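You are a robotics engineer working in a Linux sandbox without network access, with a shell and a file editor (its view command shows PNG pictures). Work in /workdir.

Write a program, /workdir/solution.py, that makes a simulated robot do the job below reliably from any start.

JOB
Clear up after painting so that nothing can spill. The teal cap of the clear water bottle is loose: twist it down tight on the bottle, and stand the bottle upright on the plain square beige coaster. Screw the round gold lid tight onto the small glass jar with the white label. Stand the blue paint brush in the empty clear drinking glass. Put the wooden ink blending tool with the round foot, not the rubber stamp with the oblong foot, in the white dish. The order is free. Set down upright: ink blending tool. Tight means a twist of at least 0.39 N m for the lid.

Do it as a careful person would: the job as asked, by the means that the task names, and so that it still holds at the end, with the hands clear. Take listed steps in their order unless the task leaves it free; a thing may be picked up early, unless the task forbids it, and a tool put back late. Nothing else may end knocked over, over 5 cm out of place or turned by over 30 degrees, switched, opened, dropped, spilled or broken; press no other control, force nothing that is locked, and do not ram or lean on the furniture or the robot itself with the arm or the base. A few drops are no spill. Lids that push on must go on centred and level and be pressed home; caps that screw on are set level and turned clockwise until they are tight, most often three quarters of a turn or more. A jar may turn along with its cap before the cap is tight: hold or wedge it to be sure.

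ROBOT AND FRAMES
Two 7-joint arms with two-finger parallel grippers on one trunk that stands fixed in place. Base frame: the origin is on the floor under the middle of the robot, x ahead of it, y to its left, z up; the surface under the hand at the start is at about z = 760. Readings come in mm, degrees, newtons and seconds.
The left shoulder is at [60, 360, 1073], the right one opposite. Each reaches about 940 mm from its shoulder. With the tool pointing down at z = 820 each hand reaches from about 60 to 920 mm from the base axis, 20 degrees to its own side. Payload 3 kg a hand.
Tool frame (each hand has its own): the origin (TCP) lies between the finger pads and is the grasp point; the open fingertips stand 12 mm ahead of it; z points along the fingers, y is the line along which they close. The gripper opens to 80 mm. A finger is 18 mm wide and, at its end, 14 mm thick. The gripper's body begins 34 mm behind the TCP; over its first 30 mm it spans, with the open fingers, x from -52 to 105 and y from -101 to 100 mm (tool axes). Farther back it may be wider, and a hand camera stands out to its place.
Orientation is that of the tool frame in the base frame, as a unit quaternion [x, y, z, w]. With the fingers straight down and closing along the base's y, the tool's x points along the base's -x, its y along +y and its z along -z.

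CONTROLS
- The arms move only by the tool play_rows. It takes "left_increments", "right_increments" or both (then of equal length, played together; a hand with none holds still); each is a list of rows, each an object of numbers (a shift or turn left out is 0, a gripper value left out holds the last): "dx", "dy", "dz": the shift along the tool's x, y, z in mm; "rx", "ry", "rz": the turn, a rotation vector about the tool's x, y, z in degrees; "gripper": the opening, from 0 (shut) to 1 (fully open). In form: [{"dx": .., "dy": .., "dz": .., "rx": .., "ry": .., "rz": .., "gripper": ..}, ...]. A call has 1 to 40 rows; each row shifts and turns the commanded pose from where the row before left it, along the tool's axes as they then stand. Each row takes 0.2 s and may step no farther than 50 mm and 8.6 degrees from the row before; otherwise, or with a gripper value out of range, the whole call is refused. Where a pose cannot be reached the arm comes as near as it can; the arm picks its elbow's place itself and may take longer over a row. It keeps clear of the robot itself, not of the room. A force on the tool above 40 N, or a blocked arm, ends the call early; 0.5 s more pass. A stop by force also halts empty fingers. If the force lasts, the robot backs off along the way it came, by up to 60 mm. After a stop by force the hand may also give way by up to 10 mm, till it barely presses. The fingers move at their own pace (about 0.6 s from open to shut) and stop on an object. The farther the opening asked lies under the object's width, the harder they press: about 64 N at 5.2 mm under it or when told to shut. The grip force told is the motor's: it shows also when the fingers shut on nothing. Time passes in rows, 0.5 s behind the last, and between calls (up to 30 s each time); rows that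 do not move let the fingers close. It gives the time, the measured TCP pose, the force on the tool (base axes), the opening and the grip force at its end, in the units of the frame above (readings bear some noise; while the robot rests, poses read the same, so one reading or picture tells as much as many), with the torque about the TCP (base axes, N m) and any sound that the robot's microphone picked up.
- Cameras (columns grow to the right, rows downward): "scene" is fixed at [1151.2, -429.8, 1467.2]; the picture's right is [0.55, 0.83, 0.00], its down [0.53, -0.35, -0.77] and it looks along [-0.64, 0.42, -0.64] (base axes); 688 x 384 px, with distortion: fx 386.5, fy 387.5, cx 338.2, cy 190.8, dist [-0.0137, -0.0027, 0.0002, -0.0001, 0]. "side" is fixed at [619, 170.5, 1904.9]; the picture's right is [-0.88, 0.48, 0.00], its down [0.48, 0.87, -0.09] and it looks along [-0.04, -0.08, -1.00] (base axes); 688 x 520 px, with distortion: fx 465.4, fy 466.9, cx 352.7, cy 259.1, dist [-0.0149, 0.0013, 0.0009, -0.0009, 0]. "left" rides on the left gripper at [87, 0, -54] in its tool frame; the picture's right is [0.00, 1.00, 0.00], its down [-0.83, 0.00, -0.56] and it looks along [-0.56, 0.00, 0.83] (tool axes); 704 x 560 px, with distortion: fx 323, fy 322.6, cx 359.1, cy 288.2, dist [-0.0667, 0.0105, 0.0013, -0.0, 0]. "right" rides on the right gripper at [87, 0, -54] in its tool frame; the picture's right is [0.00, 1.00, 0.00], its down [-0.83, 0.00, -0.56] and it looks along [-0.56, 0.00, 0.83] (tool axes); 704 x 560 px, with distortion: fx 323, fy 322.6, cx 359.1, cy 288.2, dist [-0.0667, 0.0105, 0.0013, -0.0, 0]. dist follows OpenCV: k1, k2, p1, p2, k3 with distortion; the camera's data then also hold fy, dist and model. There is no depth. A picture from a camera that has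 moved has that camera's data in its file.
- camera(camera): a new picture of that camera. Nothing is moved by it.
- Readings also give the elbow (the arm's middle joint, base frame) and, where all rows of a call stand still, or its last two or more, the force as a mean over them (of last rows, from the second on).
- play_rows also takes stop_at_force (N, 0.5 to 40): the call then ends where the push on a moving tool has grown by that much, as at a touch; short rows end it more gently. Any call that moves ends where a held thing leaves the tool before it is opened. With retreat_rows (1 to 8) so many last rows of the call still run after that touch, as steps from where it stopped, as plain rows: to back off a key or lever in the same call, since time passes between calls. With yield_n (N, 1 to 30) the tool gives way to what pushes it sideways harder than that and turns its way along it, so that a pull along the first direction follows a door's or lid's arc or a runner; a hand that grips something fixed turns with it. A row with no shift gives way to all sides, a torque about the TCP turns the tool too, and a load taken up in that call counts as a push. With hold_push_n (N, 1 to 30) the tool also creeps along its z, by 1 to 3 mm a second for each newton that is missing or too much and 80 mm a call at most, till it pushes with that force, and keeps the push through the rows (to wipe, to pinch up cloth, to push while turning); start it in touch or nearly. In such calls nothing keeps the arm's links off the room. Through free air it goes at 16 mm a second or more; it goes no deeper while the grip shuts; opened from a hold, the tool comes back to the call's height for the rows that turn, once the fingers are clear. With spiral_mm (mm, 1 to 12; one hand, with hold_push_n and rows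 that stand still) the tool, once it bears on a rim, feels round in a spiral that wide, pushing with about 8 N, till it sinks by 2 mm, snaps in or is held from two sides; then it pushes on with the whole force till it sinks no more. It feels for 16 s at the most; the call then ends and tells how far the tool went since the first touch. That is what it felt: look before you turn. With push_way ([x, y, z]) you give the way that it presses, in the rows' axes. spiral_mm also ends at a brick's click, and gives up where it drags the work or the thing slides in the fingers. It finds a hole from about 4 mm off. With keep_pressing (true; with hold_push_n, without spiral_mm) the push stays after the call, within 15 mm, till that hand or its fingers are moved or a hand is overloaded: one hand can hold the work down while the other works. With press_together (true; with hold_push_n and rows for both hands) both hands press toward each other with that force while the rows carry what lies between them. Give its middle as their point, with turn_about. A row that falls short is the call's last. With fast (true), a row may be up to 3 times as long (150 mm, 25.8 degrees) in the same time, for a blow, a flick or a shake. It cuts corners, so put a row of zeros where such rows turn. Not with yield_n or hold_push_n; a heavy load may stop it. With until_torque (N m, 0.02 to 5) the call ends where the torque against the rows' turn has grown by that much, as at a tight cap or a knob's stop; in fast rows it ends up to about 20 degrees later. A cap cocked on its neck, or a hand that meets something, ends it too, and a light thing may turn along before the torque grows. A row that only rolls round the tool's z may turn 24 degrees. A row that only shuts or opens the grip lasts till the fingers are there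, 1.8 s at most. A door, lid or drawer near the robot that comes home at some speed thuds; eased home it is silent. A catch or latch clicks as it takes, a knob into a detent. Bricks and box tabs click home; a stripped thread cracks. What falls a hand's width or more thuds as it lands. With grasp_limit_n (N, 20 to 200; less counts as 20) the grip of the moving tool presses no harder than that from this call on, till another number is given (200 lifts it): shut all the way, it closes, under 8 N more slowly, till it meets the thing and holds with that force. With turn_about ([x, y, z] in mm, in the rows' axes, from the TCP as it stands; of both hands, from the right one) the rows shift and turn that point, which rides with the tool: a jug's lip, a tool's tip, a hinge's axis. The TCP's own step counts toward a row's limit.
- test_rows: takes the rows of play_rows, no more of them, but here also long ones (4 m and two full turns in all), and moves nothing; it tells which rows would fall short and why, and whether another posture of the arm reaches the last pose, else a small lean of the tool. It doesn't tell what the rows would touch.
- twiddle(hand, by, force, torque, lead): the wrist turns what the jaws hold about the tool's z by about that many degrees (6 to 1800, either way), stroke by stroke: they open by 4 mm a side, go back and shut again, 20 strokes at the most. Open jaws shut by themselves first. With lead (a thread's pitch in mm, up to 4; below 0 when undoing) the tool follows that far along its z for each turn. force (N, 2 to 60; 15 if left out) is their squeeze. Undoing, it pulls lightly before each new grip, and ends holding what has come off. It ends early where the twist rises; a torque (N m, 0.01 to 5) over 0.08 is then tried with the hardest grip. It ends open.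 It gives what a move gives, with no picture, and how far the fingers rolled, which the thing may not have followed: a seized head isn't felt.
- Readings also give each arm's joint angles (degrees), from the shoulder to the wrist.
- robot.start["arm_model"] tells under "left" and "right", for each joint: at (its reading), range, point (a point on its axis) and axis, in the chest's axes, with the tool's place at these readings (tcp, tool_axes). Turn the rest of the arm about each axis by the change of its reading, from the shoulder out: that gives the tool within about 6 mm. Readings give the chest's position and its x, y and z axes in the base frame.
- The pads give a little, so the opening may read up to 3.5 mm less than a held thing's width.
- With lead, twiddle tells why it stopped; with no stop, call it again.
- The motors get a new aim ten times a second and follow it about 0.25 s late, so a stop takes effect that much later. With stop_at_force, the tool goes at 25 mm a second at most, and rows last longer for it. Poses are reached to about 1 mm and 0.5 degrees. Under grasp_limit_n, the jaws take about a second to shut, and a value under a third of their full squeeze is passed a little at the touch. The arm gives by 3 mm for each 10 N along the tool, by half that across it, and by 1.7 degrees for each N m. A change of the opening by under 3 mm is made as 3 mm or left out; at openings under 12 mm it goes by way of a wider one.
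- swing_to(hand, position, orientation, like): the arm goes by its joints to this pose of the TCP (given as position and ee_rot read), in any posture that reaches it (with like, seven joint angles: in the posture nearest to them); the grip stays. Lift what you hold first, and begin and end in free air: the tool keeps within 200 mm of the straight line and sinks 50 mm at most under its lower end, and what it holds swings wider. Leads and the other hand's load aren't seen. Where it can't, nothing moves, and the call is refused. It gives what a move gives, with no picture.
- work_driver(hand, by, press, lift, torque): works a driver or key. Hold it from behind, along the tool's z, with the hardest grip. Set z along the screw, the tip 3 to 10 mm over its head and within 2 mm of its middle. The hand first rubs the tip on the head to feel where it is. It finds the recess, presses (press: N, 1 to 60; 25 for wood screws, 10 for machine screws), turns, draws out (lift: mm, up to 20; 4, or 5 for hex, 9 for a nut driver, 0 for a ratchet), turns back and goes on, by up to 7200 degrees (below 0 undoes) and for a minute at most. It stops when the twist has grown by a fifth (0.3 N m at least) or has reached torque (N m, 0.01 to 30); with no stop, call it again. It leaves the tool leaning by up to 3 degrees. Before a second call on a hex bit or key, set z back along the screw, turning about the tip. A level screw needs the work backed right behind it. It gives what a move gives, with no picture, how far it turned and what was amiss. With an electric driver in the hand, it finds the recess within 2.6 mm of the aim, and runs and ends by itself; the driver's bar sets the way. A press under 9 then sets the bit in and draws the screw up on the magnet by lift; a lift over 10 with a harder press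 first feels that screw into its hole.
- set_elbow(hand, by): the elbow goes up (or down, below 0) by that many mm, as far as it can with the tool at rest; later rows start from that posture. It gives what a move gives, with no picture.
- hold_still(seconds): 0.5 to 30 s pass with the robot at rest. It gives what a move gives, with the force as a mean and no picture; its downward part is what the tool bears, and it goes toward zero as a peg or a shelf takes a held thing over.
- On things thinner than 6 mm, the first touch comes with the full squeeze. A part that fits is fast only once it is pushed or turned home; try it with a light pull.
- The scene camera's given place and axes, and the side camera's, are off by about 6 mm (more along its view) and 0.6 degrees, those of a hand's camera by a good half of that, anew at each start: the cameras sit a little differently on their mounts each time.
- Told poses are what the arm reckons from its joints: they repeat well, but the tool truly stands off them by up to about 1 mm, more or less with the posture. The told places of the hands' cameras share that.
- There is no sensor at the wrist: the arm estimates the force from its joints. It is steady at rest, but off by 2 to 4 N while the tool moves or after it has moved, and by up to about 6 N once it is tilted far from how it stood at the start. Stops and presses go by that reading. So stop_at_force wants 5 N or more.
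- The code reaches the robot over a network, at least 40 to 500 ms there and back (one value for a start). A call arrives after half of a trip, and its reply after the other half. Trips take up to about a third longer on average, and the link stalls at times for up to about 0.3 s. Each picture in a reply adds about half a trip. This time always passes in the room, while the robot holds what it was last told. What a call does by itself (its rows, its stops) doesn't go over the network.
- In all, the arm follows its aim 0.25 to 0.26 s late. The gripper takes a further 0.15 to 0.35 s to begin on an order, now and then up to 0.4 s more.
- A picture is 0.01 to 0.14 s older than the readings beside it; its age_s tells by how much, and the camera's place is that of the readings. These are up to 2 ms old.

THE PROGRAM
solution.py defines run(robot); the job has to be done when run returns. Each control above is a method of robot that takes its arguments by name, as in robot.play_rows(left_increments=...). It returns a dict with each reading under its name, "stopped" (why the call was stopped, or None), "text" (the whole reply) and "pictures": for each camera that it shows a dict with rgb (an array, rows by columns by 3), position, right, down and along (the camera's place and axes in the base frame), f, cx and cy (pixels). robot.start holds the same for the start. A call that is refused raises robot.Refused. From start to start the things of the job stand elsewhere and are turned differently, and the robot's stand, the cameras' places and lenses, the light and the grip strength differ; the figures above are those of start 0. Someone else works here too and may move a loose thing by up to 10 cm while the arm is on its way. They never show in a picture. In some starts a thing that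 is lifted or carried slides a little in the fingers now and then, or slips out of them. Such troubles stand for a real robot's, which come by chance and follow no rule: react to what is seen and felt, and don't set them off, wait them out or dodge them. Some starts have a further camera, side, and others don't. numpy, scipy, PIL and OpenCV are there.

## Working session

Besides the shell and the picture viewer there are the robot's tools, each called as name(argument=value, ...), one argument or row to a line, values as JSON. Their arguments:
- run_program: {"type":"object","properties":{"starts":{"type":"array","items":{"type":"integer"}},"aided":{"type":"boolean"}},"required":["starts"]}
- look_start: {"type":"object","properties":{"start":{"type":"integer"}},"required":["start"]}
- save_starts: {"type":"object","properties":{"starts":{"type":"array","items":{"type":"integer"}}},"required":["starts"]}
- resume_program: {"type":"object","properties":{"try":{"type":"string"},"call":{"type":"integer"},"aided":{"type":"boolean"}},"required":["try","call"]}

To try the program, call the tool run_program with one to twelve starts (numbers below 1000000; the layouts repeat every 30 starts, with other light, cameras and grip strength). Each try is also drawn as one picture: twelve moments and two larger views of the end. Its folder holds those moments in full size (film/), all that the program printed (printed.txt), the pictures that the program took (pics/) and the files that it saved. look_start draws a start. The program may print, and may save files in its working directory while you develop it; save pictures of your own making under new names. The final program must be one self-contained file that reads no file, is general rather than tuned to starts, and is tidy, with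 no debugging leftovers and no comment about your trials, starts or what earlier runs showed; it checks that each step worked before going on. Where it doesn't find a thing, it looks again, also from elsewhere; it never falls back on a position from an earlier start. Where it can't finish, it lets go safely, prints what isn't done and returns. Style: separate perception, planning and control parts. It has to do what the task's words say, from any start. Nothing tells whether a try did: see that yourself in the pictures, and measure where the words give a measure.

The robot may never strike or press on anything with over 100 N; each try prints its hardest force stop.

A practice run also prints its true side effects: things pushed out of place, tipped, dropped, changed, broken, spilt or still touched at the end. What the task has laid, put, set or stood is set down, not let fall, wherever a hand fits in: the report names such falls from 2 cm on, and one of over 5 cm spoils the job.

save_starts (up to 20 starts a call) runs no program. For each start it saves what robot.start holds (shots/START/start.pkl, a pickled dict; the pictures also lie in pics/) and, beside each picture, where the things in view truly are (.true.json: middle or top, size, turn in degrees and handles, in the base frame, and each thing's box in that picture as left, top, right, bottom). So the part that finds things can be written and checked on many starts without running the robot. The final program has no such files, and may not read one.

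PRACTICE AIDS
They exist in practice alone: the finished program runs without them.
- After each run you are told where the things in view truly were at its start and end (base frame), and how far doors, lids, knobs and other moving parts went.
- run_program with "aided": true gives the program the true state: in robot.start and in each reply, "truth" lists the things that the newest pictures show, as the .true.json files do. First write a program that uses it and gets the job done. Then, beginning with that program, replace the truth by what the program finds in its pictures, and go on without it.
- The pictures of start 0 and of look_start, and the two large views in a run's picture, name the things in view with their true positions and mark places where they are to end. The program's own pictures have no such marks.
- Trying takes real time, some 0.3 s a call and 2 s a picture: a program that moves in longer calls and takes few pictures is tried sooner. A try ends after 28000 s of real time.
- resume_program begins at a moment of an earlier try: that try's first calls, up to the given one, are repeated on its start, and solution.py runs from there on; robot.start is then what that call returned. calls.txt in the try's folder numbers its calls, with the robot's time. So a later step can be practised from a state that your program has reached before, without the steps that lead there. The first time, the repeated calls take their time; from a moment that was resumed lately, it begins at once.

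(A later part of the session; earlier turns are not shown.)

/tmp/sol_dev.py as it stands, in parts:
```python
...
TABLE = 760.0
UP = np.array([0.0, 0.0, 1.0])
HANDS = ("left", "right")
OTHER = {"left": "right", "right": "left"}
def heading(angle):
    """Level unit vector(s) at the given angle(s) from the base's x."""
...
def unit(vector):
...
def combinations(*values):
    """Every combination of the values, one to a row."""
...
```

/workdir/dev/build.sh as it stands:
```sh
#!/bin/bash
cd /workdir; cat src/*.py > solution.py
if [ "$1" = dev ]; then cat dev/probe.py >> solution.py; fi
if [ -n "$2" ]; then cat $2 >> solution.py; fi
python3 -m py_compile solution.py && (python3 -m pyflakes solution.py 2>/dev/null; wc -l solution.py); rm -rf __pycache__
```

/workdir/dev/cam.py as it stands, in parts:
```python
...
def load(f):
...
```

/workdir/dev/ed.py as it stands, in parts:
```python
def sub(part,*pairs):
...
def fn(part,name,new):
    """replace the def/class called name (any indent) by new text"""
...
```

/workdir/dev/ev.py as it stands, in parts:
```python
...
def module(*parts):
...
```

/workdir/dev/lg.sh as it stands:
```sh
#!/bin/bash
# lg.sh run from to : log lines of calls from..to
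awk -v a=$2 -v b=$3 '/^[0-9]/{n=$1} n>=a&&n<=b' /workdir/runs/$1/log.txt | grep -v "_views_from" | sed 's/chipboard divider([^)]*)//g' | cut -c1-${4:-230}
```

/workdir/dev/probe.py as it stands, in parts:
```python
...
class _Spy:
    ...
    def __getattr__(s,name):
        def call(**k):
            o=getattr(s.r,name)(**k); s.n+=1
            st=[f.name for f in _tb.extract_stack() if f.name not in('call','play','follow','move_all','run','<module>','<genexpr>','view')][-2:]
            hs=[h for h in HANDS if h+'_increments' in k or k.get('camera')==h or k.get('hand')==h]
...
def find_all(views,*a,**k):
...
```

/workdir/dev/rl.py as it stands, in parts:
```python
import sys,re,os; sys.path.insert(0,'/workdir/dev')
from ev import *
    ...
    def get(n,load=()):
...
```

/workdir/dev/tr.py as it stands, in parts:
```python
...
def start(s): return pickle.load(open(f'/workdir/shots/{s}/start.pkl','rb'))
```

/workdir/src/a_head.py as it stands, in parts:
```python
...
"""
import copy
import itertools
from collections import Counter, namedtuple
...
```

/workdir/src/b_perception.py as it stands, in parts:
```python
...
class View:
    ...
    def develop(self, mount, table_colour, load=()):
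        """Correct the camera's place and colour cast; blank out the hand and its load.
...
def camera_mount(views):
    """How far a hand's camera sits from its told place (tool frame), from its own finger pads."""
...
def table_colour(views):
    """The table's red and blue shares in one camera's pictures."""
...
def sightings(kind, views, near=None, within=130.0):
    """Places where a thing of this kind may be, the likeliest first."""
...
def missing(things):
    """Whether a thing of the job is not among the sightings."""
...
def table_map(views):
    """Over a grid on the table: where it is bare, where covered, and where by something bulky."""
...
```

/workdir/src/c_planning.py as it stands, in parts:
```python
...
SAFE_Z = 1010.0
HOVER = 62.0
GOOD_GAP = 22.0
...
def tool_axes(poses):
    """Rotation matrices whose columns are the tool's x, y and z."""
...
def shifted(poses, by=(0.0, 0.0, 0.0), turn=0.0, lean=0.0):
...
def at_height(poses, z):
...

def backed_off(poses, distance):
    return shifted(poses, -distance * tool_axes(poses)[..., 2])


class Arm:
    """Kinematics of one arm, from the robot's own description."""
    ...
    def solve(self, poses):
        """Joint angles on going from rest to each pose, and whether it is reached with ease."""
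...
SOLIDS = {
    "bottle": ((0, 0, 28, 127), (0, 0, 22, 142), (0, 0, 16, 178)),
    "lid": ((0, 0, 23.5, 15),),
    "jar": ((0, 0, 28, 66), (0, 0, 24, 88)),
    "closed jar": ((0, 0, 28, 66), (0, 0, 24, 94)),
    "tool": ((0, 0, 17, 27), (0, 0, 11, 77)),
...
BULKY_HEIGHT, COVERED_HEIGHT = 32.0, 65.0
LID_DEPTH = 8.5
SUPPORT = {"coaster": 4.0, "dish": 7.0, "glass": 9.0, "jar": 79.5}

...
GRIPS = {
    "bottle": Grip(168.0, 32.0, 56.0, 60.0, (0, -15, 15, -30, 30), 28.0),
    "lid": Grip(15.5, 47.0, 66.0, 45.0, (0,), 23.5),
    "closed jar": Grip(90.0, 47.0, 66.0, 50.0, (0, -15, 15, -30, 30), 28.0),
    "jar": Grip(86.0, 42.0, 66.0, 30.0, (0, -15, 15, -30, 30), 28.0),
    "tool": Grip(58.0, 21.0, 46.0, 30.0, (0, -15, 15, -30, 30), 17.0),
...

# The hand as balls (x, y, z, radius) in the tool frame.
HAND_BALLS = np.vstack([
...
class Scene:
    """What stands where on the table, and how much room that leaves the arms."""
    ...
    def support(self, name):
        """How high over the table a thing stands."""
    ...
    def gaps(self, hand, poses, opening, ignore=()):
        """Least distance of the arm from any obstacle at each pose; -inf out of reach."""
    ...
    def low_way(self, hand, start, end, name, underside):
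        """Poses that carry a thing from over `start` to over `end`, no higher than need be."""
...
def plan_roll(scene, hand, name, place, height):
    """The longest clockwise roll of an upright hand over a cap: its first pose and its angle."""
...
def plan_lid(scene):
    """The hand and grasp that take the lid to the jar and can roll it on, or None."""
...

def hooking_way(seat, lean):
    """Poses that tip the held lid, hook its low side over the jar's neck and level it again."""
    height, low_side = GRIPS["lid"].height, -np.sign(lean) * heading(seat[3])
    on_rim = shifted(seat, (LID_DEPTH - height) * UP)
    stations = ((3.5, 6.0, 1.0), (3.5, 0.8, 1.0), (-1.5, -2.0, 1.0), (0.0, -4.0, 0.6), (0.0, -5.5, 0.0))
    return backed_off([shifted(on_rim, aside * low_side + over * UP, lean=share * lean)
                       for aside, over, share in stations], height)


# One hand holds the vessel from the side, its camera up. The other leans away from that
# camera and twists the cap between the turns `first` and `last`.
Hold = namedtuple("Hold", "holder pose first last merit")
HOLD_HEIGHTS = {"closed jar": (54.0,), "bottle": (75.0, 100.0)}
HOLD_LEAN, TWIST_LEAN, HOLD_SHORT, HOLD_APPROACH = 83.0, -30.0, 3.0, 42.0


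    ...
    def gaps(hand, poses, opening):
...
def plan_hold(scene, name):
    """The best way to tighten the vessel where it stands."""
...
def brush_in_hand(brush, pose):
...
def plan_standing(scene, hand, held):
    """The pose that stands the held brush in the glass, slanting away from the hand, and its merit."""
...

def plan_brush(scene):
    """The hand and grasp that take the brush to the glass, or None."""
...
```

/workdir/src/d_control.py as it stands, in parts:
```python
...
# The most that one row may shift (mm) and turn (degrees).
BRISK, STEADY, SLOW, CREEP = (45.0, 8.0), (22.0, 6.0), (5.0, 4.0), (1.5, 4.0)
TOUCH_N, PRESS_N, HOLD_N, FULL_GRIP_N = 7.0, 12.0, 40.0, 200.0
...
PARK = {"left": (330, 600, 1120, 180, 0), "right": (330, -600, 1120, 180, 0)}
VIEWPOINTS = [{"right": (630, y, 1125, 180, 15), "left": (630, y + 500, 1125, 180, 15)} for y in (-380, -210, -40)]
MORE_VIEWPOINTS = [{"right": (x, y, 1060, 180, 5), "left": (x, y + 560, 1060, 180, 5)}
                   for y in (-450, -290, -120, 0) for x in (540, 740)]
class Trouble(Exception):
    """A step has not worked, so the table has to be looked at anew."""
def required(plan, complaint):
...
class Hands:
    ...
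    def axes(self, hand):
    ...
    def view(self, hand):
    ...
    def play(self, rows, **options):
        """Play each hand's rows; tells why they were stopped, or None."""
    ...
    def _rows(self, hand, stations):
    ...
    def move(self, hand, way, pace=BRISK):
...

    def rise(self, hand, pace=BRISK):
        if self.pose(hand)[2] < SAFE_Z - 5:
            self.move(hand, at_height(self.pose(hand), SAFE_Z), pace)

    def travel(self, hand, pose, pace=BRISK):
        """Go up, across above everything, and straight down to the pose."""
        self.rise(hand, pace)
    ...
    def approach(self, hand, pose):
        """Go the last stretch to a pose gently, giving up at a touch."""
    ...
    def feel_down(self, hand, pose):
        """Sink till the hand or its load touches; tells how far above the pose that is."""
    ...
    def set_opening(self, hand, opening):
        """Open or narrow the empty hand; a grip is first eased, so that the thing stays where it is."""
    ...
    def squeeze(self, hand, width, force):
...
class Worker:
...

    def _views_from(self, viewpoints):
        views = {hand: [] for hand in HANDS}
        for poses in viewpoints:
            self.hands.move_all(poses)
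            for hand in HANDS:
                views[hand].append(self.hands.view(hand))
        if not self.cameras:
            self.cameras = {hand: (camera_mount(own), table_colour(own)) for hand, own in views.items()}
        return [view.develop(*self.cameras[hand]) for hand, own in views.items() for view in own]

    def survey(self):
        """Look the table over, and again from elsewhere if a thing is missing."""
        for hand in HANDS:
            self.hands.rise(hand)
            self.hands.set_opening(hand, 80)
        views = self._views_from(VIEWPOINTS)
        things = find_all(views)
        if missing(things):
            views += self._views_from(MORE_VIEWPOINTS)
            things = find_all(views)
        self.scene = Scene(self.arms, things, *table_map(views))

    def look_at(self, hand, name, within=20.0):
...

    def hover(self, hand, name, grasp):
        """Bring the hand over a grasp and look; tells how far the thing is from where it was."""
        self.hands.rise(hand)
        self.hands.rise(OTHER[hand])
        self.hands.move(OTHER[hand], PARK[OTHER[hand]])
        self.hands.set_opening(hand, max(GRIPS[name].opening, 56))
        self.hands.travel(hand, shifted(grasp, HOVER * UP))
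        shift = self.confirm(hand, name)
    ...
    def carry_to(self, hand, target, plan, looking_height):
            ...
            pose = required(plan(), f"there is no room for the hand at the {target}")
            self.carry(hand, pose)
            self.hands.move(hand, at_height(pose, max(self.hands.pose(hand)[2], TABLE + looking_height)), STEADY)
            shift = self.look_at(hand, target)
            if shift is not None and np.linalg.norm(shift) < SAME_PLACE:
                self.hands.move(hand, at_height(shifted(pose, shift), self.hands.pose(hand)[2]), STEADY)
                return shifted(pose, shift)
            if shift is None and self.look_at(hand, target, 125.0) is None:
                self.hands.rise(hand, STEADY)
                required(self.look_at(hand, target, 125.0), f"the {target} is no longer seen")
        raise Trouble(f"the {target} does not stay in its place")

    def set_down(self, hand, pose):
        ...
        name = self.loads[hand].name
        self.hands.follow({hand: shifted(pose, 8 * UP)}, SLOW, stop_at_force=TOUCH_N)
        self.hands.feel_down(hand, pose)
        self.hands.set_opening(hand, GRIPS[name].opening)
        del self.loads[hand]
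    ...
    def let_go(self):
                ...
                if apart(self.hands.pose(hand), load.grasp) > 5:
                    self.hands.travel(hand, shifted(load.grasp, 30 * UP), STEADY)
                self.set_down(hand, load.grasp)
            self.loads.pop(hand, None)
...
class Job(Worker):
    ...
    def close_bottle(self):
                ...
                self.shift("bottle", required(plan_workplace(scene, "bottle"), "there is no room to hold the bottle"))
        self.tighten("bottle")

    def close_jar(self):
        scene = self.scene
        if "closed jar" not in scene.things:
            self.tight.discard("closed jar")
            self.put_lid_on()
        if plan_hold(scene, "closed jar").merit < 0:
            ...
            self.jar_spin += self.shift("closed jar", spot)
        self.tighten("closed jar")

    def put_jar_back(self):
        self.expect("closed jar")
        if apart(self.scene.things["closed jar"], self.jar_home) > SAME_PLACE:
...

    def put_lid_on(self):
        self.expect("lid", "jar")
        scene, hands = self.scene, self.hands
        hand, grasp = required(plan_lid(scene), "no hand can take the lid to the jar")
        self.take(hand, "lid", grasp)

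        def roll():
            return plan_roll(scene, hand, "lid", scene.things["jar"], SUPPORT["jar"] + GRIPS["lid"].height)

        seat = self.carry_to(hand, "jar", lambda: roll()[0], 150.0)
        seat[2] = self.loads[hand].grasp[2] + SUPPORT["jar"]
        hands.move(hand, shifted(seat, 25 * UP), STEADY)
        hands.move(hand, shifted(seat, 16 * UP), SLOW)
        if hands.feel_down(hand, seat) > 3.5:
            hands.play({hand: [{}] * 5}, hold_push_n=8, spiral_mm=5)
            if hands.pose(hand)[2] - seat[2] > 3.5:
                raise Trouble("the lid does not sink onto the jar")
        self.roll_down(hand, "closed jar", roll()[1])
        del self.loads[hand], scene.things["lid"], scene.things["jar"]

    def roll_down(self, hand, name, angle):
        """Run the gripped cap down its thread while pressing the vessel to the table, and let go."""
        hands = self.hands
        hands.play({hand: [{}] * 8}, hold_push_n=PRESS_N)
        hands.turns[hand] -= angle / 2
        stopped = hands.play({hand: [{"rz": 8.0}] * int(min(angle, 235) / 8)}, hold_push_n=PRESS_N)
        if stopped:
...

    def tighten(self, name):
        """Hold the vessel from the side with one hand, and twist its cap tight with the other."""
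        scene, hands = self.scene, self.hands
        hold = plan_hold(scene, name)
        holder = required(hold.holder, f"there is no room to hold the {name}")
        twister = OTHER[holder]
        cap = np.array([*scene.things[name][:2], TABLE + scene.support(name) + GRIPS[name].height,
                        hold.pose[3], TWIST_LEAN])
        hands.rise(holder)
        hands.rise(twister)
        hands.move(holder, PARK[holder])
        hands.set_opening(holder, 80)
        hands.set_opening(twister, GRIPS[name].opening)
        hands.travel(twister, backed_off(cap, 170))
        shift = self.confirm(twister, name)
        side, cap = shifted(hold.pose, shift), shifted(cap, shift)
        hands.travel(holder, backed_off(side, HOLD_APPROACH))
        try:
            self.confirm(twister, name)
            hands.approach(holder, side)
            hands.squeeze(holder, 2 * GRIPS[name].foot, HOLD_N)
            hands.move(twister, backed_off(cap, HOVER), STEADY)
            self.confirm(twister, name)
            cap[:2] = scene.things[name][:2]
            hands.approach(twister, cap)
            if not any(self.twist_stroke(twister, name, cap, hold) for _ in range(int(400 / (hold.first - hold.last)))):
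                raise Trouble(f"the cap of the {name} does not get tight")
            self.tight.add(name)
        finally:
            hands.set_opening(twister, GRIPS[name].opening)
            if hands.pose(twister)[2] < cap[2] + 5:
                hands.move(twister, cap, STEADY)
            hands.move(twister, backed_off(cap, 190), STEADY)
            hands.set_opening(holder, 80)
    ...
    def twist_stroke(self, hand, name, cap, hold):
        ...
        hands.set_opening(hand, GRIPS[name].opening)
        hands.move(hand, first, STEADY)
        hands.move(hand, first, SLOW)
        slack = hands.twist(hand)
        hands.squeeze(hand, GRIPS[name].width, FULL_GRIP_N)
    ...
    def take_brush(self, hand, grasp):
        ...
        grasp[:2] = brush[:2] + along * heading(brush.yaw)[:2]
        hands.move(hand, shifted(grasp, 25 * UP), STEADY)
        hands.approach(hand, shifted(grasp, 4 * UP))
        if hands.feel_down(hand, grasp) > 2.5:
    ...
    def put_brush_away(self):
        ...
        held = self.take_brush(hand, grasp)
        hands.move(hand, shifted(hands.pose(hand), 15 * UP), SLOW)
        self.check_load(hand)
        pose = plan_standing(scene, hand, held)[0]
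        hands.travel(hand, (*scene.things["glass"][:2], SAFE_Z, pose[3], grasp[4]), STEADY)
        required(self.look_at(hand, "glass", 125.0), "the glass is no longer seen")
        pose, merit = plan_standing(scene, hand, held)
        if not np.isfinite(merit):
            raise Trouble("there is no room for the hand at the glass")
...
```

```bash
cd /workdir; for d in runs/012_start*; do awk '/TRIAL/{printf "%s %s %s:",$2,$3,$4; t=1} t&&/TOUCH/{printf " T"} t&&match($0,/jar\([^)]*\)/){printf " %s",substr($0,RSTART+3,RLENGTH-3)} t&&match($0,/F[-0-9 ]* Tz/){f=substr($0,RSTART,RLENGTH-3)} /RESULT/{printf " %s => %s",f,$2; t=0} /LIFTED/{print}' $d/log.txt; done
```

```text
12 0 2: (484 -287 804 141 1) F-0 1 1 => 4.5  LIFTED (483.0, -287.0, 804.0, 141.0, 0) (485.0, -286.0, 864.0, 30.0, 0)
12 0 -2: F0 1 0 => 4.4  LIFTED (483.0, -287.0, 804.0, 141.0, 0) (481.0, -288.0, 864.0, 30.0, 0)
12 2 2: (484 -288 804 141 1) F-1 1 -0 => 4.1  LIFTED (483.0, -287.0, 804.0, 141.0, 0) (486.0, -288.0, 863.0, 30.0, 0)
12 2 -2: (483 -288 804 141 1) F-0 1 0 => 4.5  LIFTED (483.0, -287.0, 804.0, 141.0, 0) (482.0, -290.0, 863.0, 30.0, 0)
12 -2 2: (483 -287 804 141 1) F-0 0 0 => 4.0  LIFTED (483.0, -287.0, 804.0, 141.0, 0) (484.0, -284.0, 863.0, 30.0, 0)
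12 -2 -2: (482 -287 804 141 1) F1 -0 -1 => 5.0  LIFTED (483.0, -287.0, 804.0, 141.0, 0) (481.0, -287.0, 863.0, 30.0, 1)
12 0 3.5: (484 -287 805 141 2) F-0 1 0 => 4.3  LIFTED (483.0, -287.0, 804.0, 141.0, 0) (486.0, -286.0, 863.0, 30.0, 0)
12 0 -3.5: (482 -288 805 141 2) F1 0 -0 => 4.8  LIFTED (483.0, -287.0, 804.0, 141.0, 0) (480.0, -289.0, 864.0, 30.0, 0)
18 0 2: (483 -287 804 141 1) F-0 -1 1 => 4.1  LIFTED (483.0, -287.0, 804.0, 141.0, 0) (484.0, -286.0, 863.0, 30.0, 0)
18 0 -2: (482 -288 804 141 1) F-0 0 -0 => 4.2  LIFTED (483.0, -288.0, 804.0, 141.0, 0) (481.0, -289.0, 863.0, 30.0, 0)
18 2 2: (484 -288 805 141 2) F-0 -1 0 => 4.3  LIFTED (483.0, -288.0, 804.0, 141.0, 0) (486.0, -288.0, 863.0, 30.0, 0)
18 2 -2: (483 -289 805 141 2) F0 2 -0 => 4.4  LIFTED (483.0, -288.0, 804.0, 141.0, 0) (482.0, -291.0, 864.0, 30.0, 0)
18 -2 2: (483 -287 804 141 0) F-1 0 0 => 4.3  LIFTED (483.0, -288.0, 804.0, 141.0, 0) (483.0, -286.0, 863.0, 30.0, 1)
18 -2 -2: (482 -287 805 141 2) F-0 0 0 => 5.2  LIFTED (483.0, -288.0, 804.0, 141.0, 0) (480.0, -287.0, 864.0, 30.0, 0)
18 0 3.5: (484 -288 804 141 1) F-0 0 0 => 4.9  LIFTED (483.0, -288.0, 804.0, 141.0, 0) (486.0, -287.0, 864.0, 30.0, 0)
18 0 -3.5: (481 -288 805 141 3) F0 2 1 => 4.2  LIFTED (483.0, -288.0, 804.0, 141.0, 0) (479.0, -289.0, 863.0, 30.0, 4)
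```

```bash
cd /workdir && cat > /tmp/e.py <<'EOF'
import sys; sys.path.insert(0,'/workdir/dev')
from ed import *
fn('c','hooking_way','''
def hooking_way(seat, lean):
    """Poses that tip the held lid, hook its low side over the jar's neck, draw it in and level it again."""
    height, low_side = GRIPS["lid"].height, -np.sign(lean) * heading(seat[3])
    on_rim = shifted(seat, (LID_DEPTH - height) * UP)
    stations = ((4.5, 7.0, 1.0), (4.5, 2.5, 1.0), (-3.5, 2.5, 1.0), (-3.5, -0.5, 1.0), (-2.5, -3.0, 0.3), (0, -4.0, 0))
    return backed_off([shifted(on_rim, aside * low_side + over * UP, lean=share * lean)
                       for aside, over, share in stations], height)


def plan_hooking(scene, hand, seat):
    """Two ways to hook the lid on, the roomier one first."""
    ways = [hooking_way(seat, lean) for lean in (HOOK_LEAN, -HOOK_LEAN)]
    return sorted(ways, key=lambda way: -min(scene.gaps(hand, way, GRIPS["lid"].width, ("lid", "jar")).min(), GOOD_GAP))
''')
sub('c','LID_DEPTH = 8.5\n','LID_DEPTH, HOOK_LEAN = 8.5, 12.0\n')
fn('d','follow','''
    def follow(self, ways, pace, openings=None, **options):
        """Lead each hand through its poses, easing in and out; tells why it was stopped, or None."""
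        ways = {hand: np.vstack([self.pose(hand), way]) for hand, way in ways.items()}
        marks = {}
        for hand, way in ways.items():
            steps = np.diff(way, axis=0, prepend=way[:1])
            marks[hand] = np.cumsum(np.maximum(np.linalg.norm(steps[:, :3], axis=1) / pace[0],
                                               np.linalg.norm(steps[:, 3:], axis=1) / pace[1]) + 1e-6)
        count = int(max(own[-1] for own in marks.values())) + 3
        speeds = np.minimum(np.arange(1, count + 1), np.arange(count, 0, -1)).clip(0, 3)
        for shares in np.array_split(np.cumsum(speeds) / speeds.sum(), (count + 39) // 40):
            rows = {}
            for hand, way in ways.items():
                stations = np.stack([np.interp(shares * marks[hand][-1], marks[hand], part) for part in way.T], 1)
                rows[hand] = self._rows(hand, stations)
                self.turns[hand] = (stations[0, 3] + stations[-1, 3]) / 2
            for hand, opening in (openings or {}).items():
                rows[hand][0]["gripper"] = opening / 80
            if self.play(rows, **options):
                break
        return self.readings["stopped"]
''')
fn('d','move_all','''
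    def move_all(self, ways, pace=BRISK, openings=None):
        """Go through free air, and make sure of arriving."""
        for _ in range(2):
            stopped = self.follow(ways, pace, openings)
            if stopped:
                raise Trouble(f"a move was stopped: {stopped}")
            ways = {hand: np.atleast_2d(way)[-1] for hand, way in ways.items()}
            if all(np.abs(self.pose(hand) - end).max() < 6 for hand, end in ways.items()):
                return
        raise Trouble("a pose was not reached")
''')
fn('d','travel','''
    def travel(self, poses, openings):
        """Take empty hands up, across above everything, and straight down to their poses."""
        for hand in poses:
            self.rise(hand)
        over = {hand: at_height(pose, max(pose[2], safe_height(pose))) for hand, pose in poses.items()}
        self.move_all(over, BRISK, openings)
        for hand, pose in poses.items():
            if pose[2] < over[hand][2]:
                self.move(hand, pose, STEADY)

    def straighten(self, hand, joints):
        """Bring the elbow, which wanders as the arm works, back to about these joint angles."""
        with contextlib.suppress(self.robot.Refused):
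            self.readings.update(self.robot.swing_to(
                hand=hand, position=self.readings[f"{hand}_position"],
                orientation=self.readings[f"{hand}_ee_rot"], like=np.degrees(joints).tolist()))
''')
fn('d','rise','''
    def rise(self, hand, pace=BRISK):
        pose = self.pose(hand)
        if pose[2] < safe_height(pose) - 8:
            self.move(hand, at_height(pose, safe_height(pose)), pace)
''')
sub('c','''def backed_off(poses, distance):''','''def safe_height(pose):
    """How high the TCP has to be for a hand of this lean to pass over everything."""
    return SAFE_Z + abs(pose[4]) / 2


def backed_off(poses, distance):''')
sub('a','import copy\n','import contextlib\nimport copy\n')
fn('d','_views_from','''
    def _views_from(self, viewpoints):
        views = {hand: [] for hand in HANDS}
        for poses in viewpoints:
            self.hands.travel(poses, dict.fromkeys(HANDS, 80))
            for hand in HANDS:
                views[hand].append(self.hands.view(hand))
        if not self.cameras:
            self.cameras = {hand: (camera_mount(own), table_colour(own)) for hand, own in views.items()}
        return [view.develop(*self.cameras[hand]) for hand, own in views.items() for view in own]
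''')
fn('d','survey','''
    def survey(self):
        """Look the table over, and again from elsewhere if a thing is missing."""
        views = self._views_from(VIEWPOINTS)
        things = find_all(views)
        if missing(things):
            views += self._views_from(MORE_VIEWPOINTS)
            things = find_all(views)
        self.scene = Scene(self.arms, things, *table_map(views))
        for hand, arm in self.arms.items():
            self.hands.straighten(hand, arm.solve(self.hands.pose(hand)[None])[0][0])
''')
fn('d','hover','''
    def hover(self, hand, name, grasp):
        """Bring the hand over a grasp and look; tells how far the thing is from where it was."""
        self.hands.travel({hand: shifted(grasp, HOVER * UP), OTHER[hand]: PARK[OTHER[hand]]},
                          {hand: max(GRIPS[name].opening, 46)})
        return self.confirm(hand, name)
''')
fn('d','put_lid_on','''
    def put_lid_on(self):
        self.expect("lid", "jar")
        scene, hands = self.scene, self.hands
        hand, grasp = required(plan_lid(scene), "no hand can take the lid to the jar")
        self.take(hand, "lid", grasp)
        grasp = self.loads[hand].grasp
        off_centre = (scene.things["lid"][:2] - grasp[:2]) @ heading(grasp[3])[:2]

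        def roll():
            return plan_roll(scene, hand, "lid", scene.things["jar"], SUPPORT["jar"] + GRIPS["lid"].height)

        seat = self.carry_to(hand, "jar", lambda: roll()[0], 150.0)
        seat = at_height(shifted(seat, -off_centre * heading(seat[3])),
                         grasp[2] - scene.support("lid") + SUPPORT["jar"])
        for way in plan_hooking(scene, hand, seat):
            hands.move(hand, shifted(way[0], 8 * UP), STEADY)
            hands.move(hand, way[0], SLOW)
            hands.follow({hand: way[1:]}, CREEP, stop_at_force=10)
            if abs(hands.feel_down(hand, seat)) < 2.5:
                break
        else:
            raise Trouble("the lid does not sink onto the jar")
        self.roll_down(hand, "closed jar", roll()[1])
        del self.loads[hand], scene.things["lid"], scene.things["jar"]
''')
fn('d','tighten','''
    def tighten(self, name):
        """Hold the vessel from the side with one hand, and twist its cap tight with the other."""
        scene, hands = self.scene, self.hands
        hold = plan_hold(scene, name)
        holder = required(hold.holder, f"there is no room to hold the {name}")
        twister, grip = OTHER[holder], GRIPS[name]
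        cap = np.array([*scene.things[name][:2], TABLE + scene.support(name) + grip.height, hold.pose[3], TWIST_LEAN])
        hands.travel({twister: backed_off(cap, 170), holder: at_height(backed_off(hold.pose, 150), SAFE_Z + 50)},
                     {twister: grip.opening, holder: 80})
        shift = self.confirm(twister, name)
        side, cap = shifted(hold.pose, shift), shifted(cap, shift)
        try:
            hands.travel({holder: backed_off(side, HOLD_APPROACH)}, {})
            self.confirm(twister, name)
            hands.approach(holder, side)
            hands.squeeze(holder, 2 * grip.foot, HOLD_N)
            across = hands.axes(holder)[:, 1]
            cap = shifted(cap, (hands.pose(holder) - cap)[:3] @ across * across)
            hands.move(twister, backed_off(cap, 40), STEADY)
            hands.approach(twister, cap)
            strokes = int(400 / (hold.first - hold.last))
            if not any(self.twist_stroke(twister, name, cap, hold) for _ in range(strokes)):
                raise Trouble(f"the cap of the {name} does not get tight")
            self.tight.add(name)
        finally:
            hands.set_opening(twister, grip.opening)
            hands.move(twister, backed_off(hands.pose(twister), 40), STEADY)
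            hands.move(twister, backed_off(cap, 210))
            hands.set_opening(holder, 80)
            hands.move(holder, at_height(backed_off(side, HOLD_APPROACH), hands.pose(holder)[2] + 5), STEADY)
            hands.travel(PARK, {})
''')
sub('d','''        hands.move(hand, first, STEADY)
        hands.move(hand, first, SLOW)
''','''        hands.move(hand, first, STEADY)
''','''        self.tighten("bottle")
''','''        self.tighten("bottle")
        if "coaster" in scene.things and not scene.support("bottle"):
            self.put_bottle_away()
''','''        self.tighten("closed jar")
''','''        self.tighten("closed jar")
        if self.jar_home:
            self.put_jar_back()
''','''        hands.move(hand, shifted(grasp, 25 * UP), STEADY)
''','''        hands.move_all({hand: shifted(grasp, 25 * UP)}, STEADY, {hand: GRIPS["brush"].opening})
''','''        hands.travel(hand, (*scene.things["glass"][:2], SAFE_Z, pose[3], grasp[4]), STEADY)
''','''        hands.rise(hand, STEADY)
        hands.move(hand, (*scene.things["glass"][:2], SAFE_Z, pose[3], grasp[4]), STEADY)
''','''                    self.hands.travel(hand, shifted(load.grasp, 30 * UP), STEADY)
''','''                    self.hands.travel({hand: shifted(load.grasp, 30 * UP)}, {})
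''','(5.0, 4.0), (1.5, 4.0)','(5.0, 4.0), (1.5, 3.0)')
EOF
python3 /tmp/e.py; cat >> dev/probe.py <<'EOF'
MOST_ATTEMPTS=2
EOF
python3 - <<'EOF'
import sys; sys.path.insert(0,'/workdir/dev')
from rl import *
S=module(); P,get,cal=views(S,'007_start1')
for n in (158,161,166):
    t=P[n]['truth']['lid']; print(n,S.sightings('closed jar',[get(n)],t,20)[:1],t)
ns=[n for n in P if n>168][:6]; V=[get(n) for n in ns]; print(S.sightings('closed jar',V)[:2],S.sightings('lid',V)[:1])
V=[get(n) for n in list(P)[:6]]; print(S.sightings('closed jar',V)[:1],S.sightings('lid',V)[:2])
T=S.find_all(V); st=start(1); arms={h:S.Arm(st['arm_model'][h],st['chest position'],st['chest axes']) for h in S.HANDS}
sc=S.Scene(arms,T,*S.table_map(V)); T['bottle']=T['coaster']
h,g=S.plan_brush(sc); p=S.plan_standing(sc,h,S.brush_in_hand(T['brush'],g)); print(h,g,p)
W=np.array([g,S.at_height(g,1010),(*T['glass'][:2],1010,p[0][3],g[4]),S.shifted(p[0],185*S.UP),p[0]]); j,ok=arms[h].solve(W); print(np.degrees(j).round(),ok)
EOF
dev/build.sh dev
```

```text
158 [Sighting(x=np.float64(485.59375), y=np.float64(-280.75), yaw=np.float64(0.0), score=0.7946088314056396)] (486.0, -281.0, 844.0, -132.0, 0.0)
161 [Sighting(x=np.float64(485.59375), y=np.float64(-280.28125), yaw=np.float64(0.0), score=0.7394035458564758)] (486.0, -281.0, 844.0, -132.0, 0.0)
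166 [Sighting(x=np.float64(484.65625), y=np.float64(-277.375), yaw=np.float64(0.0), score=0.5512706637382507)] (485.0, -282.0, 845.0, -131.0, 0.0)
[Sighting(x=np.float64(483.75), y=np.float64(-279.75), yaw=np.float64(0.0), score=0.8666069248632602), Sighting(x=np.float64(483.8125), y=np.float64(-279.75), yaw=np.float64(0.0), score=0.8652137971691295)] [Sighting(x=np.float64(795.96875), y=np.float64(5.28125), yaw=np.float64(0.0), score=0.2840499037159739)]
[Sighting(x=np.float64(570.65625), y=np.float64(-240.875), yaw=np.float64(0.0), score=0.1437768215014259)] [Sighting(x=np.float64(569.6875), y=np.float64(-219.625), yaw=np.float64(0.0), score=0.8947446925868496), Sighting(x=np.float64(569.6875), y=np.float64(-219.71875), yaw=np.float64(0.0), score=0.8891636202381785)]
right [ 647.71741199 -295.81560973  774.7910718   272.375        15.        ] (array([633.12805258, 143.2886623 , 905.94995838, 290.        ,
       -58.        ]), 21.625)
[[   8.   36.    0.  114.  -28.   34.  -61.]
 [   9.   12.    1.  112.  -18.   59.  -73.]
 [  34.   52.   19.   49.  -28.   88.  -60.]
 [  23.   35.   10.   77.   57.   67. -103.]
 [  14.   51.   24.   80.   51.   53. -114.]] [ True  True False  True  True]
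1553 solution.py
```

```bash
cd /workdir && cat > /tmp/e.py <<'EOF'
import sys; sys.path.insert(0,'/workdir/dev')
from ed import *
sub('c','''def plan_brush(scene):''','''def plan_glass_view(scene, hand, held, lean):
    """A pose of this lean, near that over the glass, from which the hand's camera sees the rim, or None."""
    standing, merit = plan_standing(scene, hand, held)
    rim = np.array([*scene.things["glass"][:2], TABLE + SOLIDS["glass"][0][3]])
    changes = combinations(*[np.arange(-105, 106, 35)] * 2, (0,), (-40, 0, 40), (0,))
    poses = (*rim[:2], SAFE_Z, standing[3], lean) + changes
    in_sight = unit(np.einsum("ni,nij->nj", rim - poses[:, :3], tool_axes(poses)) - CAMERA) @ CAMERA_WAY > 0.9
    usable = in_sight & scene.arms[hand].solve(poses)[1]
    if not (np.isfinite(merit) and usable.any()):
        return None
    return poses[usable][np.argmin(np.linalg.norm(changes[usable], axis=1))]


def plan_brush(scene):''','''# The hand as balls''','''CAMERA, CAMERA_WAY = (87.0, 0.0, -54.0), (-0.56, 0.0, 0.83)

# The hand as balls''')
sub('d','''        hands.move(hand, shifted(hands.pose(hand), 15 * UP), SLOW)
        self.check_load(hand)
        pose = plan_standing(scene, hand, held)[0]
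        hands.rise(hand, STEADY)
        hands.move(hand, (*scene.things["glass"][:2], SAFE_Z, pose[3], grasp[4]), STEADY)
        required(self.look_at(hand, "glass", 125.0), "the glass is no longer seen")
''','''        self.carry_to(hand, "glass", lambda: plan_glass_view(scene, hand, held, grasp[4]), SAFE_Z - TABLE)
''','''            self.carry(hand, pose)
            self.hands.move(hand, at_height(pose, max(self.hands.pose(hand)[2], TABLE + looking_height)), STEADY)
''','''            self.carry(hand, pose, looking_height)
''','''                self.hands.move(hand, at_height(shifted(pose, shift), self.hands.pose(hand)[2]), STEADY)
''','','''        self.hands.follow({hand: shifted(pose, 8 * UP)}, SLOW, stop_at_force=TOUCH_N)
        self.hands.feel_down(hand, pose)
''','''        way = [at_height(pose, self.hands.pose(hand)[2]), shifted(pose, 8 * UP)]
        self.hands.follow({hand: way}, SLOW, stop_at_force=TOUCH_N)
        self.hands.feel_down(hand, pose)
''')
fn('d','carry','''
    def carry(self, hand, pose, end_height=0.0):
        """Carry the load, low over the table, to above a pose."""
        load = self.loads[hand]
        way = self.scene.low_way(hand, self.hands.pose(hand), pose, load.name, load.underside)
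        self.hands.move(hand, shifted(self.hands.pose(hand), 12 * UP), SLOW)
        self.check_load(hand)
        if way[0, 2] > self.hands.pose(hand)[2] + 10:
            self.hands.move(hand, way[0], STEADY)
        self.hands.move(hand, [*way, at_height(pose, max(way[-1, 2], TABLE + end_height))], STEADY)
        self.check_load(hand)
''')
EOF
python3 /tmp/e.py; dev/build.sh dev
```

```text
1564 solution.py
```

run_program(
  starts=[31,9,6],
  aided=true,
)

```text
start 31: the program ran to its end; ended at 352 s after 186 calls; force stops 0; side effects: none; picture: runs/013_start31/film.png
truly, at the start (base frame, mm): water bottle middle [481.0, 31.0, 844.0], turned -88.0 degrees; chipboard blank middle [522.0, 123.0, 762.0], turned -84.0 degrees; clip jar middle [483.0, -287.0, 804.0], turned 141.0 degrees; paint brush middle [650.0, -334.0, 764.0], turned -87.0 degrees; water jar top [639.0, 127.0, 769.0], turned 122.0 degrees; ink blending tool middle [599.0, -123.0, 795.0], turned 47.0 degrees; sponge dish middle [514.0, 264.0, 776.0], turned -94.0 degrees; lid middle [481.0, 31.0, 926.0], turned -88.0 degrees; brush water glass middle [639.0, 127.0, 810.0], turned 122.0 degrees; lid middle [570.0, -220.0, 767.0], turned -90.0 degrees; ink pad lid middle [790.0, 110.0, 776.0], turned -90.0 degrees; ink pad middle [790.0, 110.0, 768.0], turned -90.0 degrees; ink pad lid middle [790.0, 220.0, 776.0], turned -90.0 degrees; rubber stamp middle [790.0, 10.0, 792.0], turned -90.0 degrees; ink pad middle [790.0, 220.0, 768.0], turned -90.0 degrees
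truly, at the end (base frame, mm): water bottle middle [523.0, 122.0, 848.0], turned -96.0 degrees; chipboard blank middle [522.0, 123.0, 762.0], turned -84.0 degrees; clip jar middle [477.0, -286.0, 804.0], turned 132.0 degrees; paint brush middle [631.0, 151.0, 857.0], turned -70.0 degrees; water jar top [639.0, 127.0, 769.0], turned 122.0 degrees; ink blending tool middle [513.0, 264.0, 799.0], turned 46.0 degrees; sponge dish middle [514.0, 264.0, 776.0], turned -94.0 degrees; lid middle [523.0, 122.0, 927.0], turned -6.0 degrees; brush water glass middle [639.0, 127.0, 810.0], turned 122.0 degrees; sponge middle [745.0, 395.0, 776.0]; rubber stamp middle [790.0, 10.0, 792.0], turned -90.0 degrees; label print button middle [862.0, 490.0, 822.0], slid to -0.0 (shut 0.0, open 2.0); lid middle [477.0, -286.0, 844.0], turned 171.0 degrees; ink pad lid middle [790.0, 110.0, 776.0], turned -90.0 degrees; ink pad middle [790.0, 110.0, 768.0], turned -90.0 degrees; label printer middle [868.0, 490.0, 790.0], turned -90.0 degrees
truly, parts that move: label print button slides from 0 (shut) to 2 (open) mm: -0 at the start, -0 to -0 on the way, -0 at the end; top desk drawer slides from 0 (shut) to 400 (open) mm: 0 at the start, 0 to 0 on the way, 0 at the end
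The job is done.

start 9: the program ran to its end; ended at 421 s after 219 calls; force stops 1, the hardest at 40 N; side effects: none; picture: runs/013_start9/film.png
truly, at the start (base frame, mm): water bottle middle [710.0, -126.0, 844.0], turned -51.0 degrees; chipboard blank middle [501.0, -9.0, 762.0], turned 177.0 degrees; clip jar middle [734.0, -275.0, 804.0], turned -6.0 degrees; paint brush middle [581.0, -419.0, 764.0], turned 25.0 degrees; water jar top [632.0, 78.0, 769.0], turned 38.0 degrees; ink blending tool middle [522.0, 81.0, 795.0], turned 113.0 degrees; sponge dish middle [605.0, 248.0, 776.0], turned 118.0 degrees; lid middle [710.0, -126.0, 926.0], turned -51.0 degrees; lid middle [570.0, -270.0, 767.0], turned -90.0 degrees; brush water glass middle [632.0, 78.0, 810.0], turned 38.0 degrees
truly, at the end (base frame, mm): water bottle middle [500.0, -9.0, 848.0], turned -77.0 degrees; chipboard blank middle [501.0, -9.0, 762.0], turned 176.0 degrees; clip jar middle [738.0, -274.0, 804.0], turned -20.0 degrees; paint brush middle [643.0, 55.0, 857.0], turned 120.0 degrees; water jar top [632.0, 78.0, 769.0], turned 38.0 degrees; ink blending tool middle [603.0, 249.0, 799.0], turned 114.0 degrees; sponge dish middle [605.0, 248.0, 776.0], turned 117.0 degrees; lid middle [500.0, -9.0, 927.0], turned 13.0 degrees; brush water glass middle [632.0, 78.0, 810.0], turned 38.0 degrees; lid middle [738.0, -274.0, 844.0], turned 167.0 degrees; rubber stamp middle [790.0, -40.0, 792.0], turned -90.0 degrees; label print button middle [862.0, 440.0, 822.0], slid to -0.0 (shut 0.0, open 2.0); sponge middle [745.0, 345.0, 776.0]; ink pad lid middle [790.0, 60.0, 776.0], turned -90.0 degrees; ink pad middle [790.0, 60.0, 768.0], turned -90.0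 degrees; spray bottle trigger middle [1025.0, 477.0, 985.0], turned to -0.0 degrees (shut 0.0, open 20.0)
truly, parts that move: label print button slides from 0 (shut) to 2 (open) mm: -0 at the start, -0 to -0 on the way, -0 at the end; spray bottle trigger turns from 0 (shut) to 20 (open) degrees: -0 at the start, -0 to -0 on the way, -0 at the end; stapler arm turns from 0 (shut) to 9 (open) degrees: -0 at the start, -0 to -0 on the way, -0 at the end
The job is done.

start 6: the program ran to its end; ended at 368 s after 197 calls; force stops 0; side effects: none; picture: runs/013_start6/film.png
truly, at the start (base frame, mm): water bottle middle [654.0, -9.0, 844.0], turned 10.0 degrees; chipboard blank middle [629.0, 172.0, 762.0], turned -176.0 degrees; clip jar middle [611.0, -266.0, 804.0], turned 67.0 degrees; paint brush middle [692.0, -259.0, 764.0], turned 78.0 degrees; water jar top [685.0, 288.0, 769.0], turned -94.0 degrees; ink blending tool middle [506.0, -89.0, 795.0], turned -17.0 degrees; sponge dish middle [543.0, 502.0, 776.0], turned 115.0 degrees; lid middle [654.0, -9.0, 926.0], turned 10.0 degrees; brush water glass middle [685.0, 288.0, 810.0], turned -94.0 degrees; lid middle [570.0, -170.0, 767.0], turned -90.0 degrees; ink pad lid middle [790.0, 160.0, 776.0], turned -90.0 degrees; ink pad middle [790.0, 160.0, 768.0], turned -90.0 degrees; ink pad lid middle [790.0, 270.0, 776.0], turned -90.0 degrees; rubber stamp middle [790.0, 60.0, 792.0], turned -90.0 degrees; ink pad middle [790.0, 270.0, 768.0], turned -90.0 degrees
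truly, at the end (base frame, mm): water bottle middle [631.0, 171.0, 848.0], turned 6.0 degrees; chipboard blank middle [629.0, 172.0, 762.0], turned -176.0 degrees; clip jar middle [610.0, -268.0, 804.0], turned 58.0 degrees; paint brush middle [630.0, -10.0, 764.0], turned 48.0 degrees; water jar top [685.0, 288.0, 769.0], turned -94.0 degrees; ink blending tool middle [542.0, 502.0, 799.0], turned -17.0 degrees; sponge dish middle [543.0, 502.0, 776.0], turned 115.0 degrees; lid middle [631.0, 171.0, 927.0], turned 96.0 degrees; lid middle [610.0, -268.0, 844.0], turned -158.0 degrees; sponge middle [745.0, 445.0, 776.0]; brush water glass middle [685.0, 288.0, 810.0], turned -94.0 degrees; label print button middle [862.0, 540.0, 822.0], slid to -0.0 (shut 0.0, open 2.0); rubber stamp middle [790.0, 60.0, 792.0], turned -90.0 degrees; ink pad lid middle [790.0, 270.0, 776.0], turned -90.0 degrees; label printer middle [868.0, 540.0, 790.0], turned -90.0 degrees; ink pad lid middle [790.0, 160.0, 776.0], turned -90.0 degrees
truly, parts that move: label print button slides from 0 (shut) to 2 (open) mm: -0 at the start, -0 to -0 on the way, -0 at the end; top desk drawer slides from 0 (shut) to 400 (open) mm: 0 at the start, 0 to 0 on the way, 0 at the end; stapler arm turns from 0 (shut) to 9 (open) degrees: -0 at the start, -0 to -0 on the way, -0 at the end
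Looking again, because the brush is no longer seen where it was.
Not done: the brush does not stand in the glass.
```

```bash
cd /workdir; cp solution.py /tmp/sol_013.py; cat > dev/sm.sh <<'EOF'
#!/bin/bash
# summary of notable log lines
for d in "$@"; do echo "== $d"; awk '/^[0-9]/{n=$1} /FIND/{sub(/^ *FIND /,""); sub(/ [-0-9.]+ [-0-9.]+ [-0-9.]+ s/," s"); sub(/ err /,"|"); printf "%s:%s; ",n,$0} END{print ""}' $d/log.txt; grep -E 'TROUBLE|!!' $d/log.txt | grep -vE '!! TOUCH$|torque grew' | cut -c1-330; done
EOF
chmod +x dev/sm.sh; dev/sm.sh runs/013_*; grep SURVEY runs/013_start6/log.txt | tail -2; dev/lg.sh 013_start6 183 187
```

```text
== runs/013_start31
14:tool s0.89|-0.7 -0.8; 20:dish s0.83|-1.4 -0.8; 39:bottle s0.96|0.2 -0.4; 50:bottle s0.92|-1.3 1.3; 53:bottle s0.90|-0.8 0.8; 78:bottle s0.95|-2.0 -0.3; 84:coaster s0.81|-0.4 -1.0; 103:lid s0.96|0.4 -0.9; 110:jar s0.77|-2.8 -0.1; 123:closed jar s0.69|-3.1 4.1; 126:closed jar s0.63|-2.5 4.7; 160:brush s0.60|0.9 0.9; 168:glass s0.98|0.2 -0.2; 
== runs/013_start6
14:tool s0.86|0.2 -0.4; 20:dish s0.68|-1.1 0.2; 39:bottle s0.70|1.3 -1.5; 50:bottle s0.75|-0.3 -0.2; 53:bottle s0.76|-0.3 0.1; 77:bottle s0.96|-1.4 0.1; 83:coaster s0.87|1.1 -0.5; 102:lid s0.96|-0.3 1.1; 109:jar s0.78|-1.0 -1.4; 122:closed jar s0.92|-0.8 -3.2; 125:closed jar s0.82|-1.3 -3.8; 159:brush s0.63|-0.2 0.7; 185:brush s0.65|34.7 34.5; 
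  TROUBLE the brush is no longer seen where it was
== runs/013_start9
14:tool s0.94|-0.2 0.2; 20:dish s0.75|-1.9 0.6; 39:bottle s0.74|2.1 -0.3; 51:bottle s0.96|-1.8 -0.1; 57:coaster s0.82|-2.5 0.4; 64:bottle s0.69|1.5 2.8; 67:bottle s0.76|0.8 3.3; 106:lid s0.96|-0.8 0.1; 112:jar s0.78|0.8 -0.2; 125:closed jar s0.95|-2.1 0.1; 138:closed jar s0.90|0.8 2.3; 141:closed jar s0.78|1.4 2.0; 169:closed jar s0.94|-1.6 0.7; 193:brush s0.82|3.9 1.3; 201:glass s0.96|0.8 -2.2; 
196 373s take_brush.feel_down  R[548.5 -434.9 774.3|205 -15] F1 1 3 Tz0.01/-0.05 o27.5 J-13 27 9 138 54 4 -83  !! stops so far: 1, the hardest at 40 N stopped in row 6 (right hand): the force on the tool passed its limit at 40 N (the readings are from after the stop); the commande
197 374s take_brush.move  R[548.4 -435.0 775.5|205 -15] F0 2 1 Tz-0.08/-0.05 o27.5  !! stops so far: 1, the hardest at 40 N
198 377s take_brush.squeeze  R[548.4 -435.0 775.3|205 -15] F0 2 1 Tz-0.08/-0.07 o7.2 brush(581 -420 765 25 0) !! stops so far: 1, the hardest at 40 N
199 379s carry.move  R[548.5 -435.1 786.9|205 -15] F0 2 -1 Tz-0.19/-0.04 o7.2 brush(581 -420 776 25 0) !! stops so far: 1, the hardest at 40 N
200 387s carry.move  R[630.7 79.0 1009.6|300 -15] F1 2 -2 Tz-0.24/-0.14 o7.2 J22 34 16 81 7 65 -88 brush(613 110 998 120 1) !! stops so far: 1, the hardest at 40 N
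202 390s put_brush_away.move  R[641.8 61.4 1091.4|300 58] F1 -0 2 Tz-0.06/-0.20 o7.2 J54 45 -7 58 -50 98 -69 brush(642 61 1053 121 73) !! stops so far: 1, the hardest at 40 N
203 392s put_brush_away.move  R[641.9 60.3 1016.3|300 58] F-1 2 5 Tz0.16/-0.17 o7.2 brush(642 61 978 120 73) !! stops so far: 1, the hardest at 40 N
204 398s _run_code.put_brush_away  R[641.9 61.6 915.4|300 58] F-2 2 5 Tz0.39/-0.12 o7.2 J53 55 -6 66 -49 86 -56 brush(642 62 877 119 73) !! stops so far: 1, the hardest at 40 N
205 400s put_brush_away.feel_down  R[641.7 60.9 903.8|300 58] F0 1 5 Tz0.12/-0.14 o7.2 J52 56 -6 66 -49 86 -56 brush(641 61 866 121 73) !! stops so far: 1, the hardest at 40 N
206 402s put_brush_away.set_opening  R[641.9 60.6 903.6|300 58] F0 1 4 Tz0.12/-0.14 o50.2 brush(643 55 857 120 61) !! stops so far: 1, the hardest at 40 N
207 404s put_brush_away.move  R[628.9 82.4 919.1|300 58] F1 -1 3 Tz-0.04/-0.16 o50.2  !! stops so far: 1, the hardest at 40 N
208 406s put_brush_away.move  R[628.8 82.2 1080.0|300 58] F0 0 3 Tz-0.13/-0.07 o50.2  !! stops so far: 1, the hardest at 40 N
209 410s _views_from.travel  L[630.1 120.2 1125.6|180 15] F-1 0 -2 Tz-0.13/-0.18 o80.0 J13 21 10 80 2 93 23 R[629.9 -379.4 1126.1|180 15] F0 3 -0 Tz-0.18/-0.13 o80.0 J17 13 -21 93 3 90 -4  !! stops so far: 1, the hardest at 40 N
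212 412s _views_from.travel  L[629.6 290.5 1124.5|180 15] F-2 0 0 Tz-0.11/-0.04 o80.0 R[630.1 -210.3 1125.0|180 15] F1 -0 0 Tz-0.04/-0.11 o80.0  !! stops so far: 1, the hardest at 40 N
215 414s _views_from.travel  L[630.1 460.0 1125.4|180 15] F-1 -2 1 Tz0.08/-0.08 o80.0 R[628.8 -39.9 1125.5|180 15] F1 2 1 Tz-0.08/0.08 o80.0  !! stops so far: 1, the hardest at 40 N
218 419s survey.straighten  L[630.1 459.7 1125.3|180 15] F-1 0 -1 Tz-0.04/-0.07 o80.0 J-1 14 -9 91 -0 91 -10  !! stops so far: 1, the hardest at 40 N
219 421s survey.straighten  R[629.1 -39.8 1124.4|180 15] F2 2 -1 Tz-0.16/-0.05 o80.0 J16 29 15 69 0 96 30  !! stops so far: 1, the hardest at 40 N
  SURVEY 6 bottle(632 171 s0.72 e1.2) glass(686 288 s0.61 e0.6) dish(542 501 s0.64 e1.3) coaster(631 171 s0.60 e1.9) brush(630 -10 228 s0.62 e0.4) closed jar(606 -268 s0.85 e3.8) stamp(790 61 s0.43 e0.7) tool(542 503 s0.83 e1.1) 4s
  SURVEY 6 bottle(632 171 s0.73 e1.0) glass(686 288 s0.60 e0.7) dish(542 501 s0.66 e1.2) coaster(631 172 s0.61 e1.9) brush(630 -10 228 s0.62 e0.3) closed jar(606 -268 s0.85 e4.0) stamp(790 62 s0.46 e1.6) tool(542 503 s0.81 e1.1) 4s
183 348s hover.travel  L[602.3 -39.7 1018.3|48 15] F0 0 1 Tz-0.03/-0.06 o46.0 J26 25 17 93 -24 65 -80 R[329.9 -600.5 1120.0|180 0] F-1 1 -0 Tz-0.06/-0.03 o80.0 J-12 -39 -24 144 -16 73 -27 
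184 351s travel.move  L[604.1 -40.8 836.9|48 15] F-0 0 1 Tz0.01/0.01 o46.0 J28 40 13 97 -33 47 -71 
185 0s confirm.look_at CAM 
  FIND brush 664.7 24.5 408.9 s0.65 err 34.7 34.5
  TROUBLE the brush is no longer seen where it was
186 353s rise.move  L[603.3 -40.4 1017.3|48 15] F-1 1 -1 Tz-0.16/-0.03 o46.0 
```

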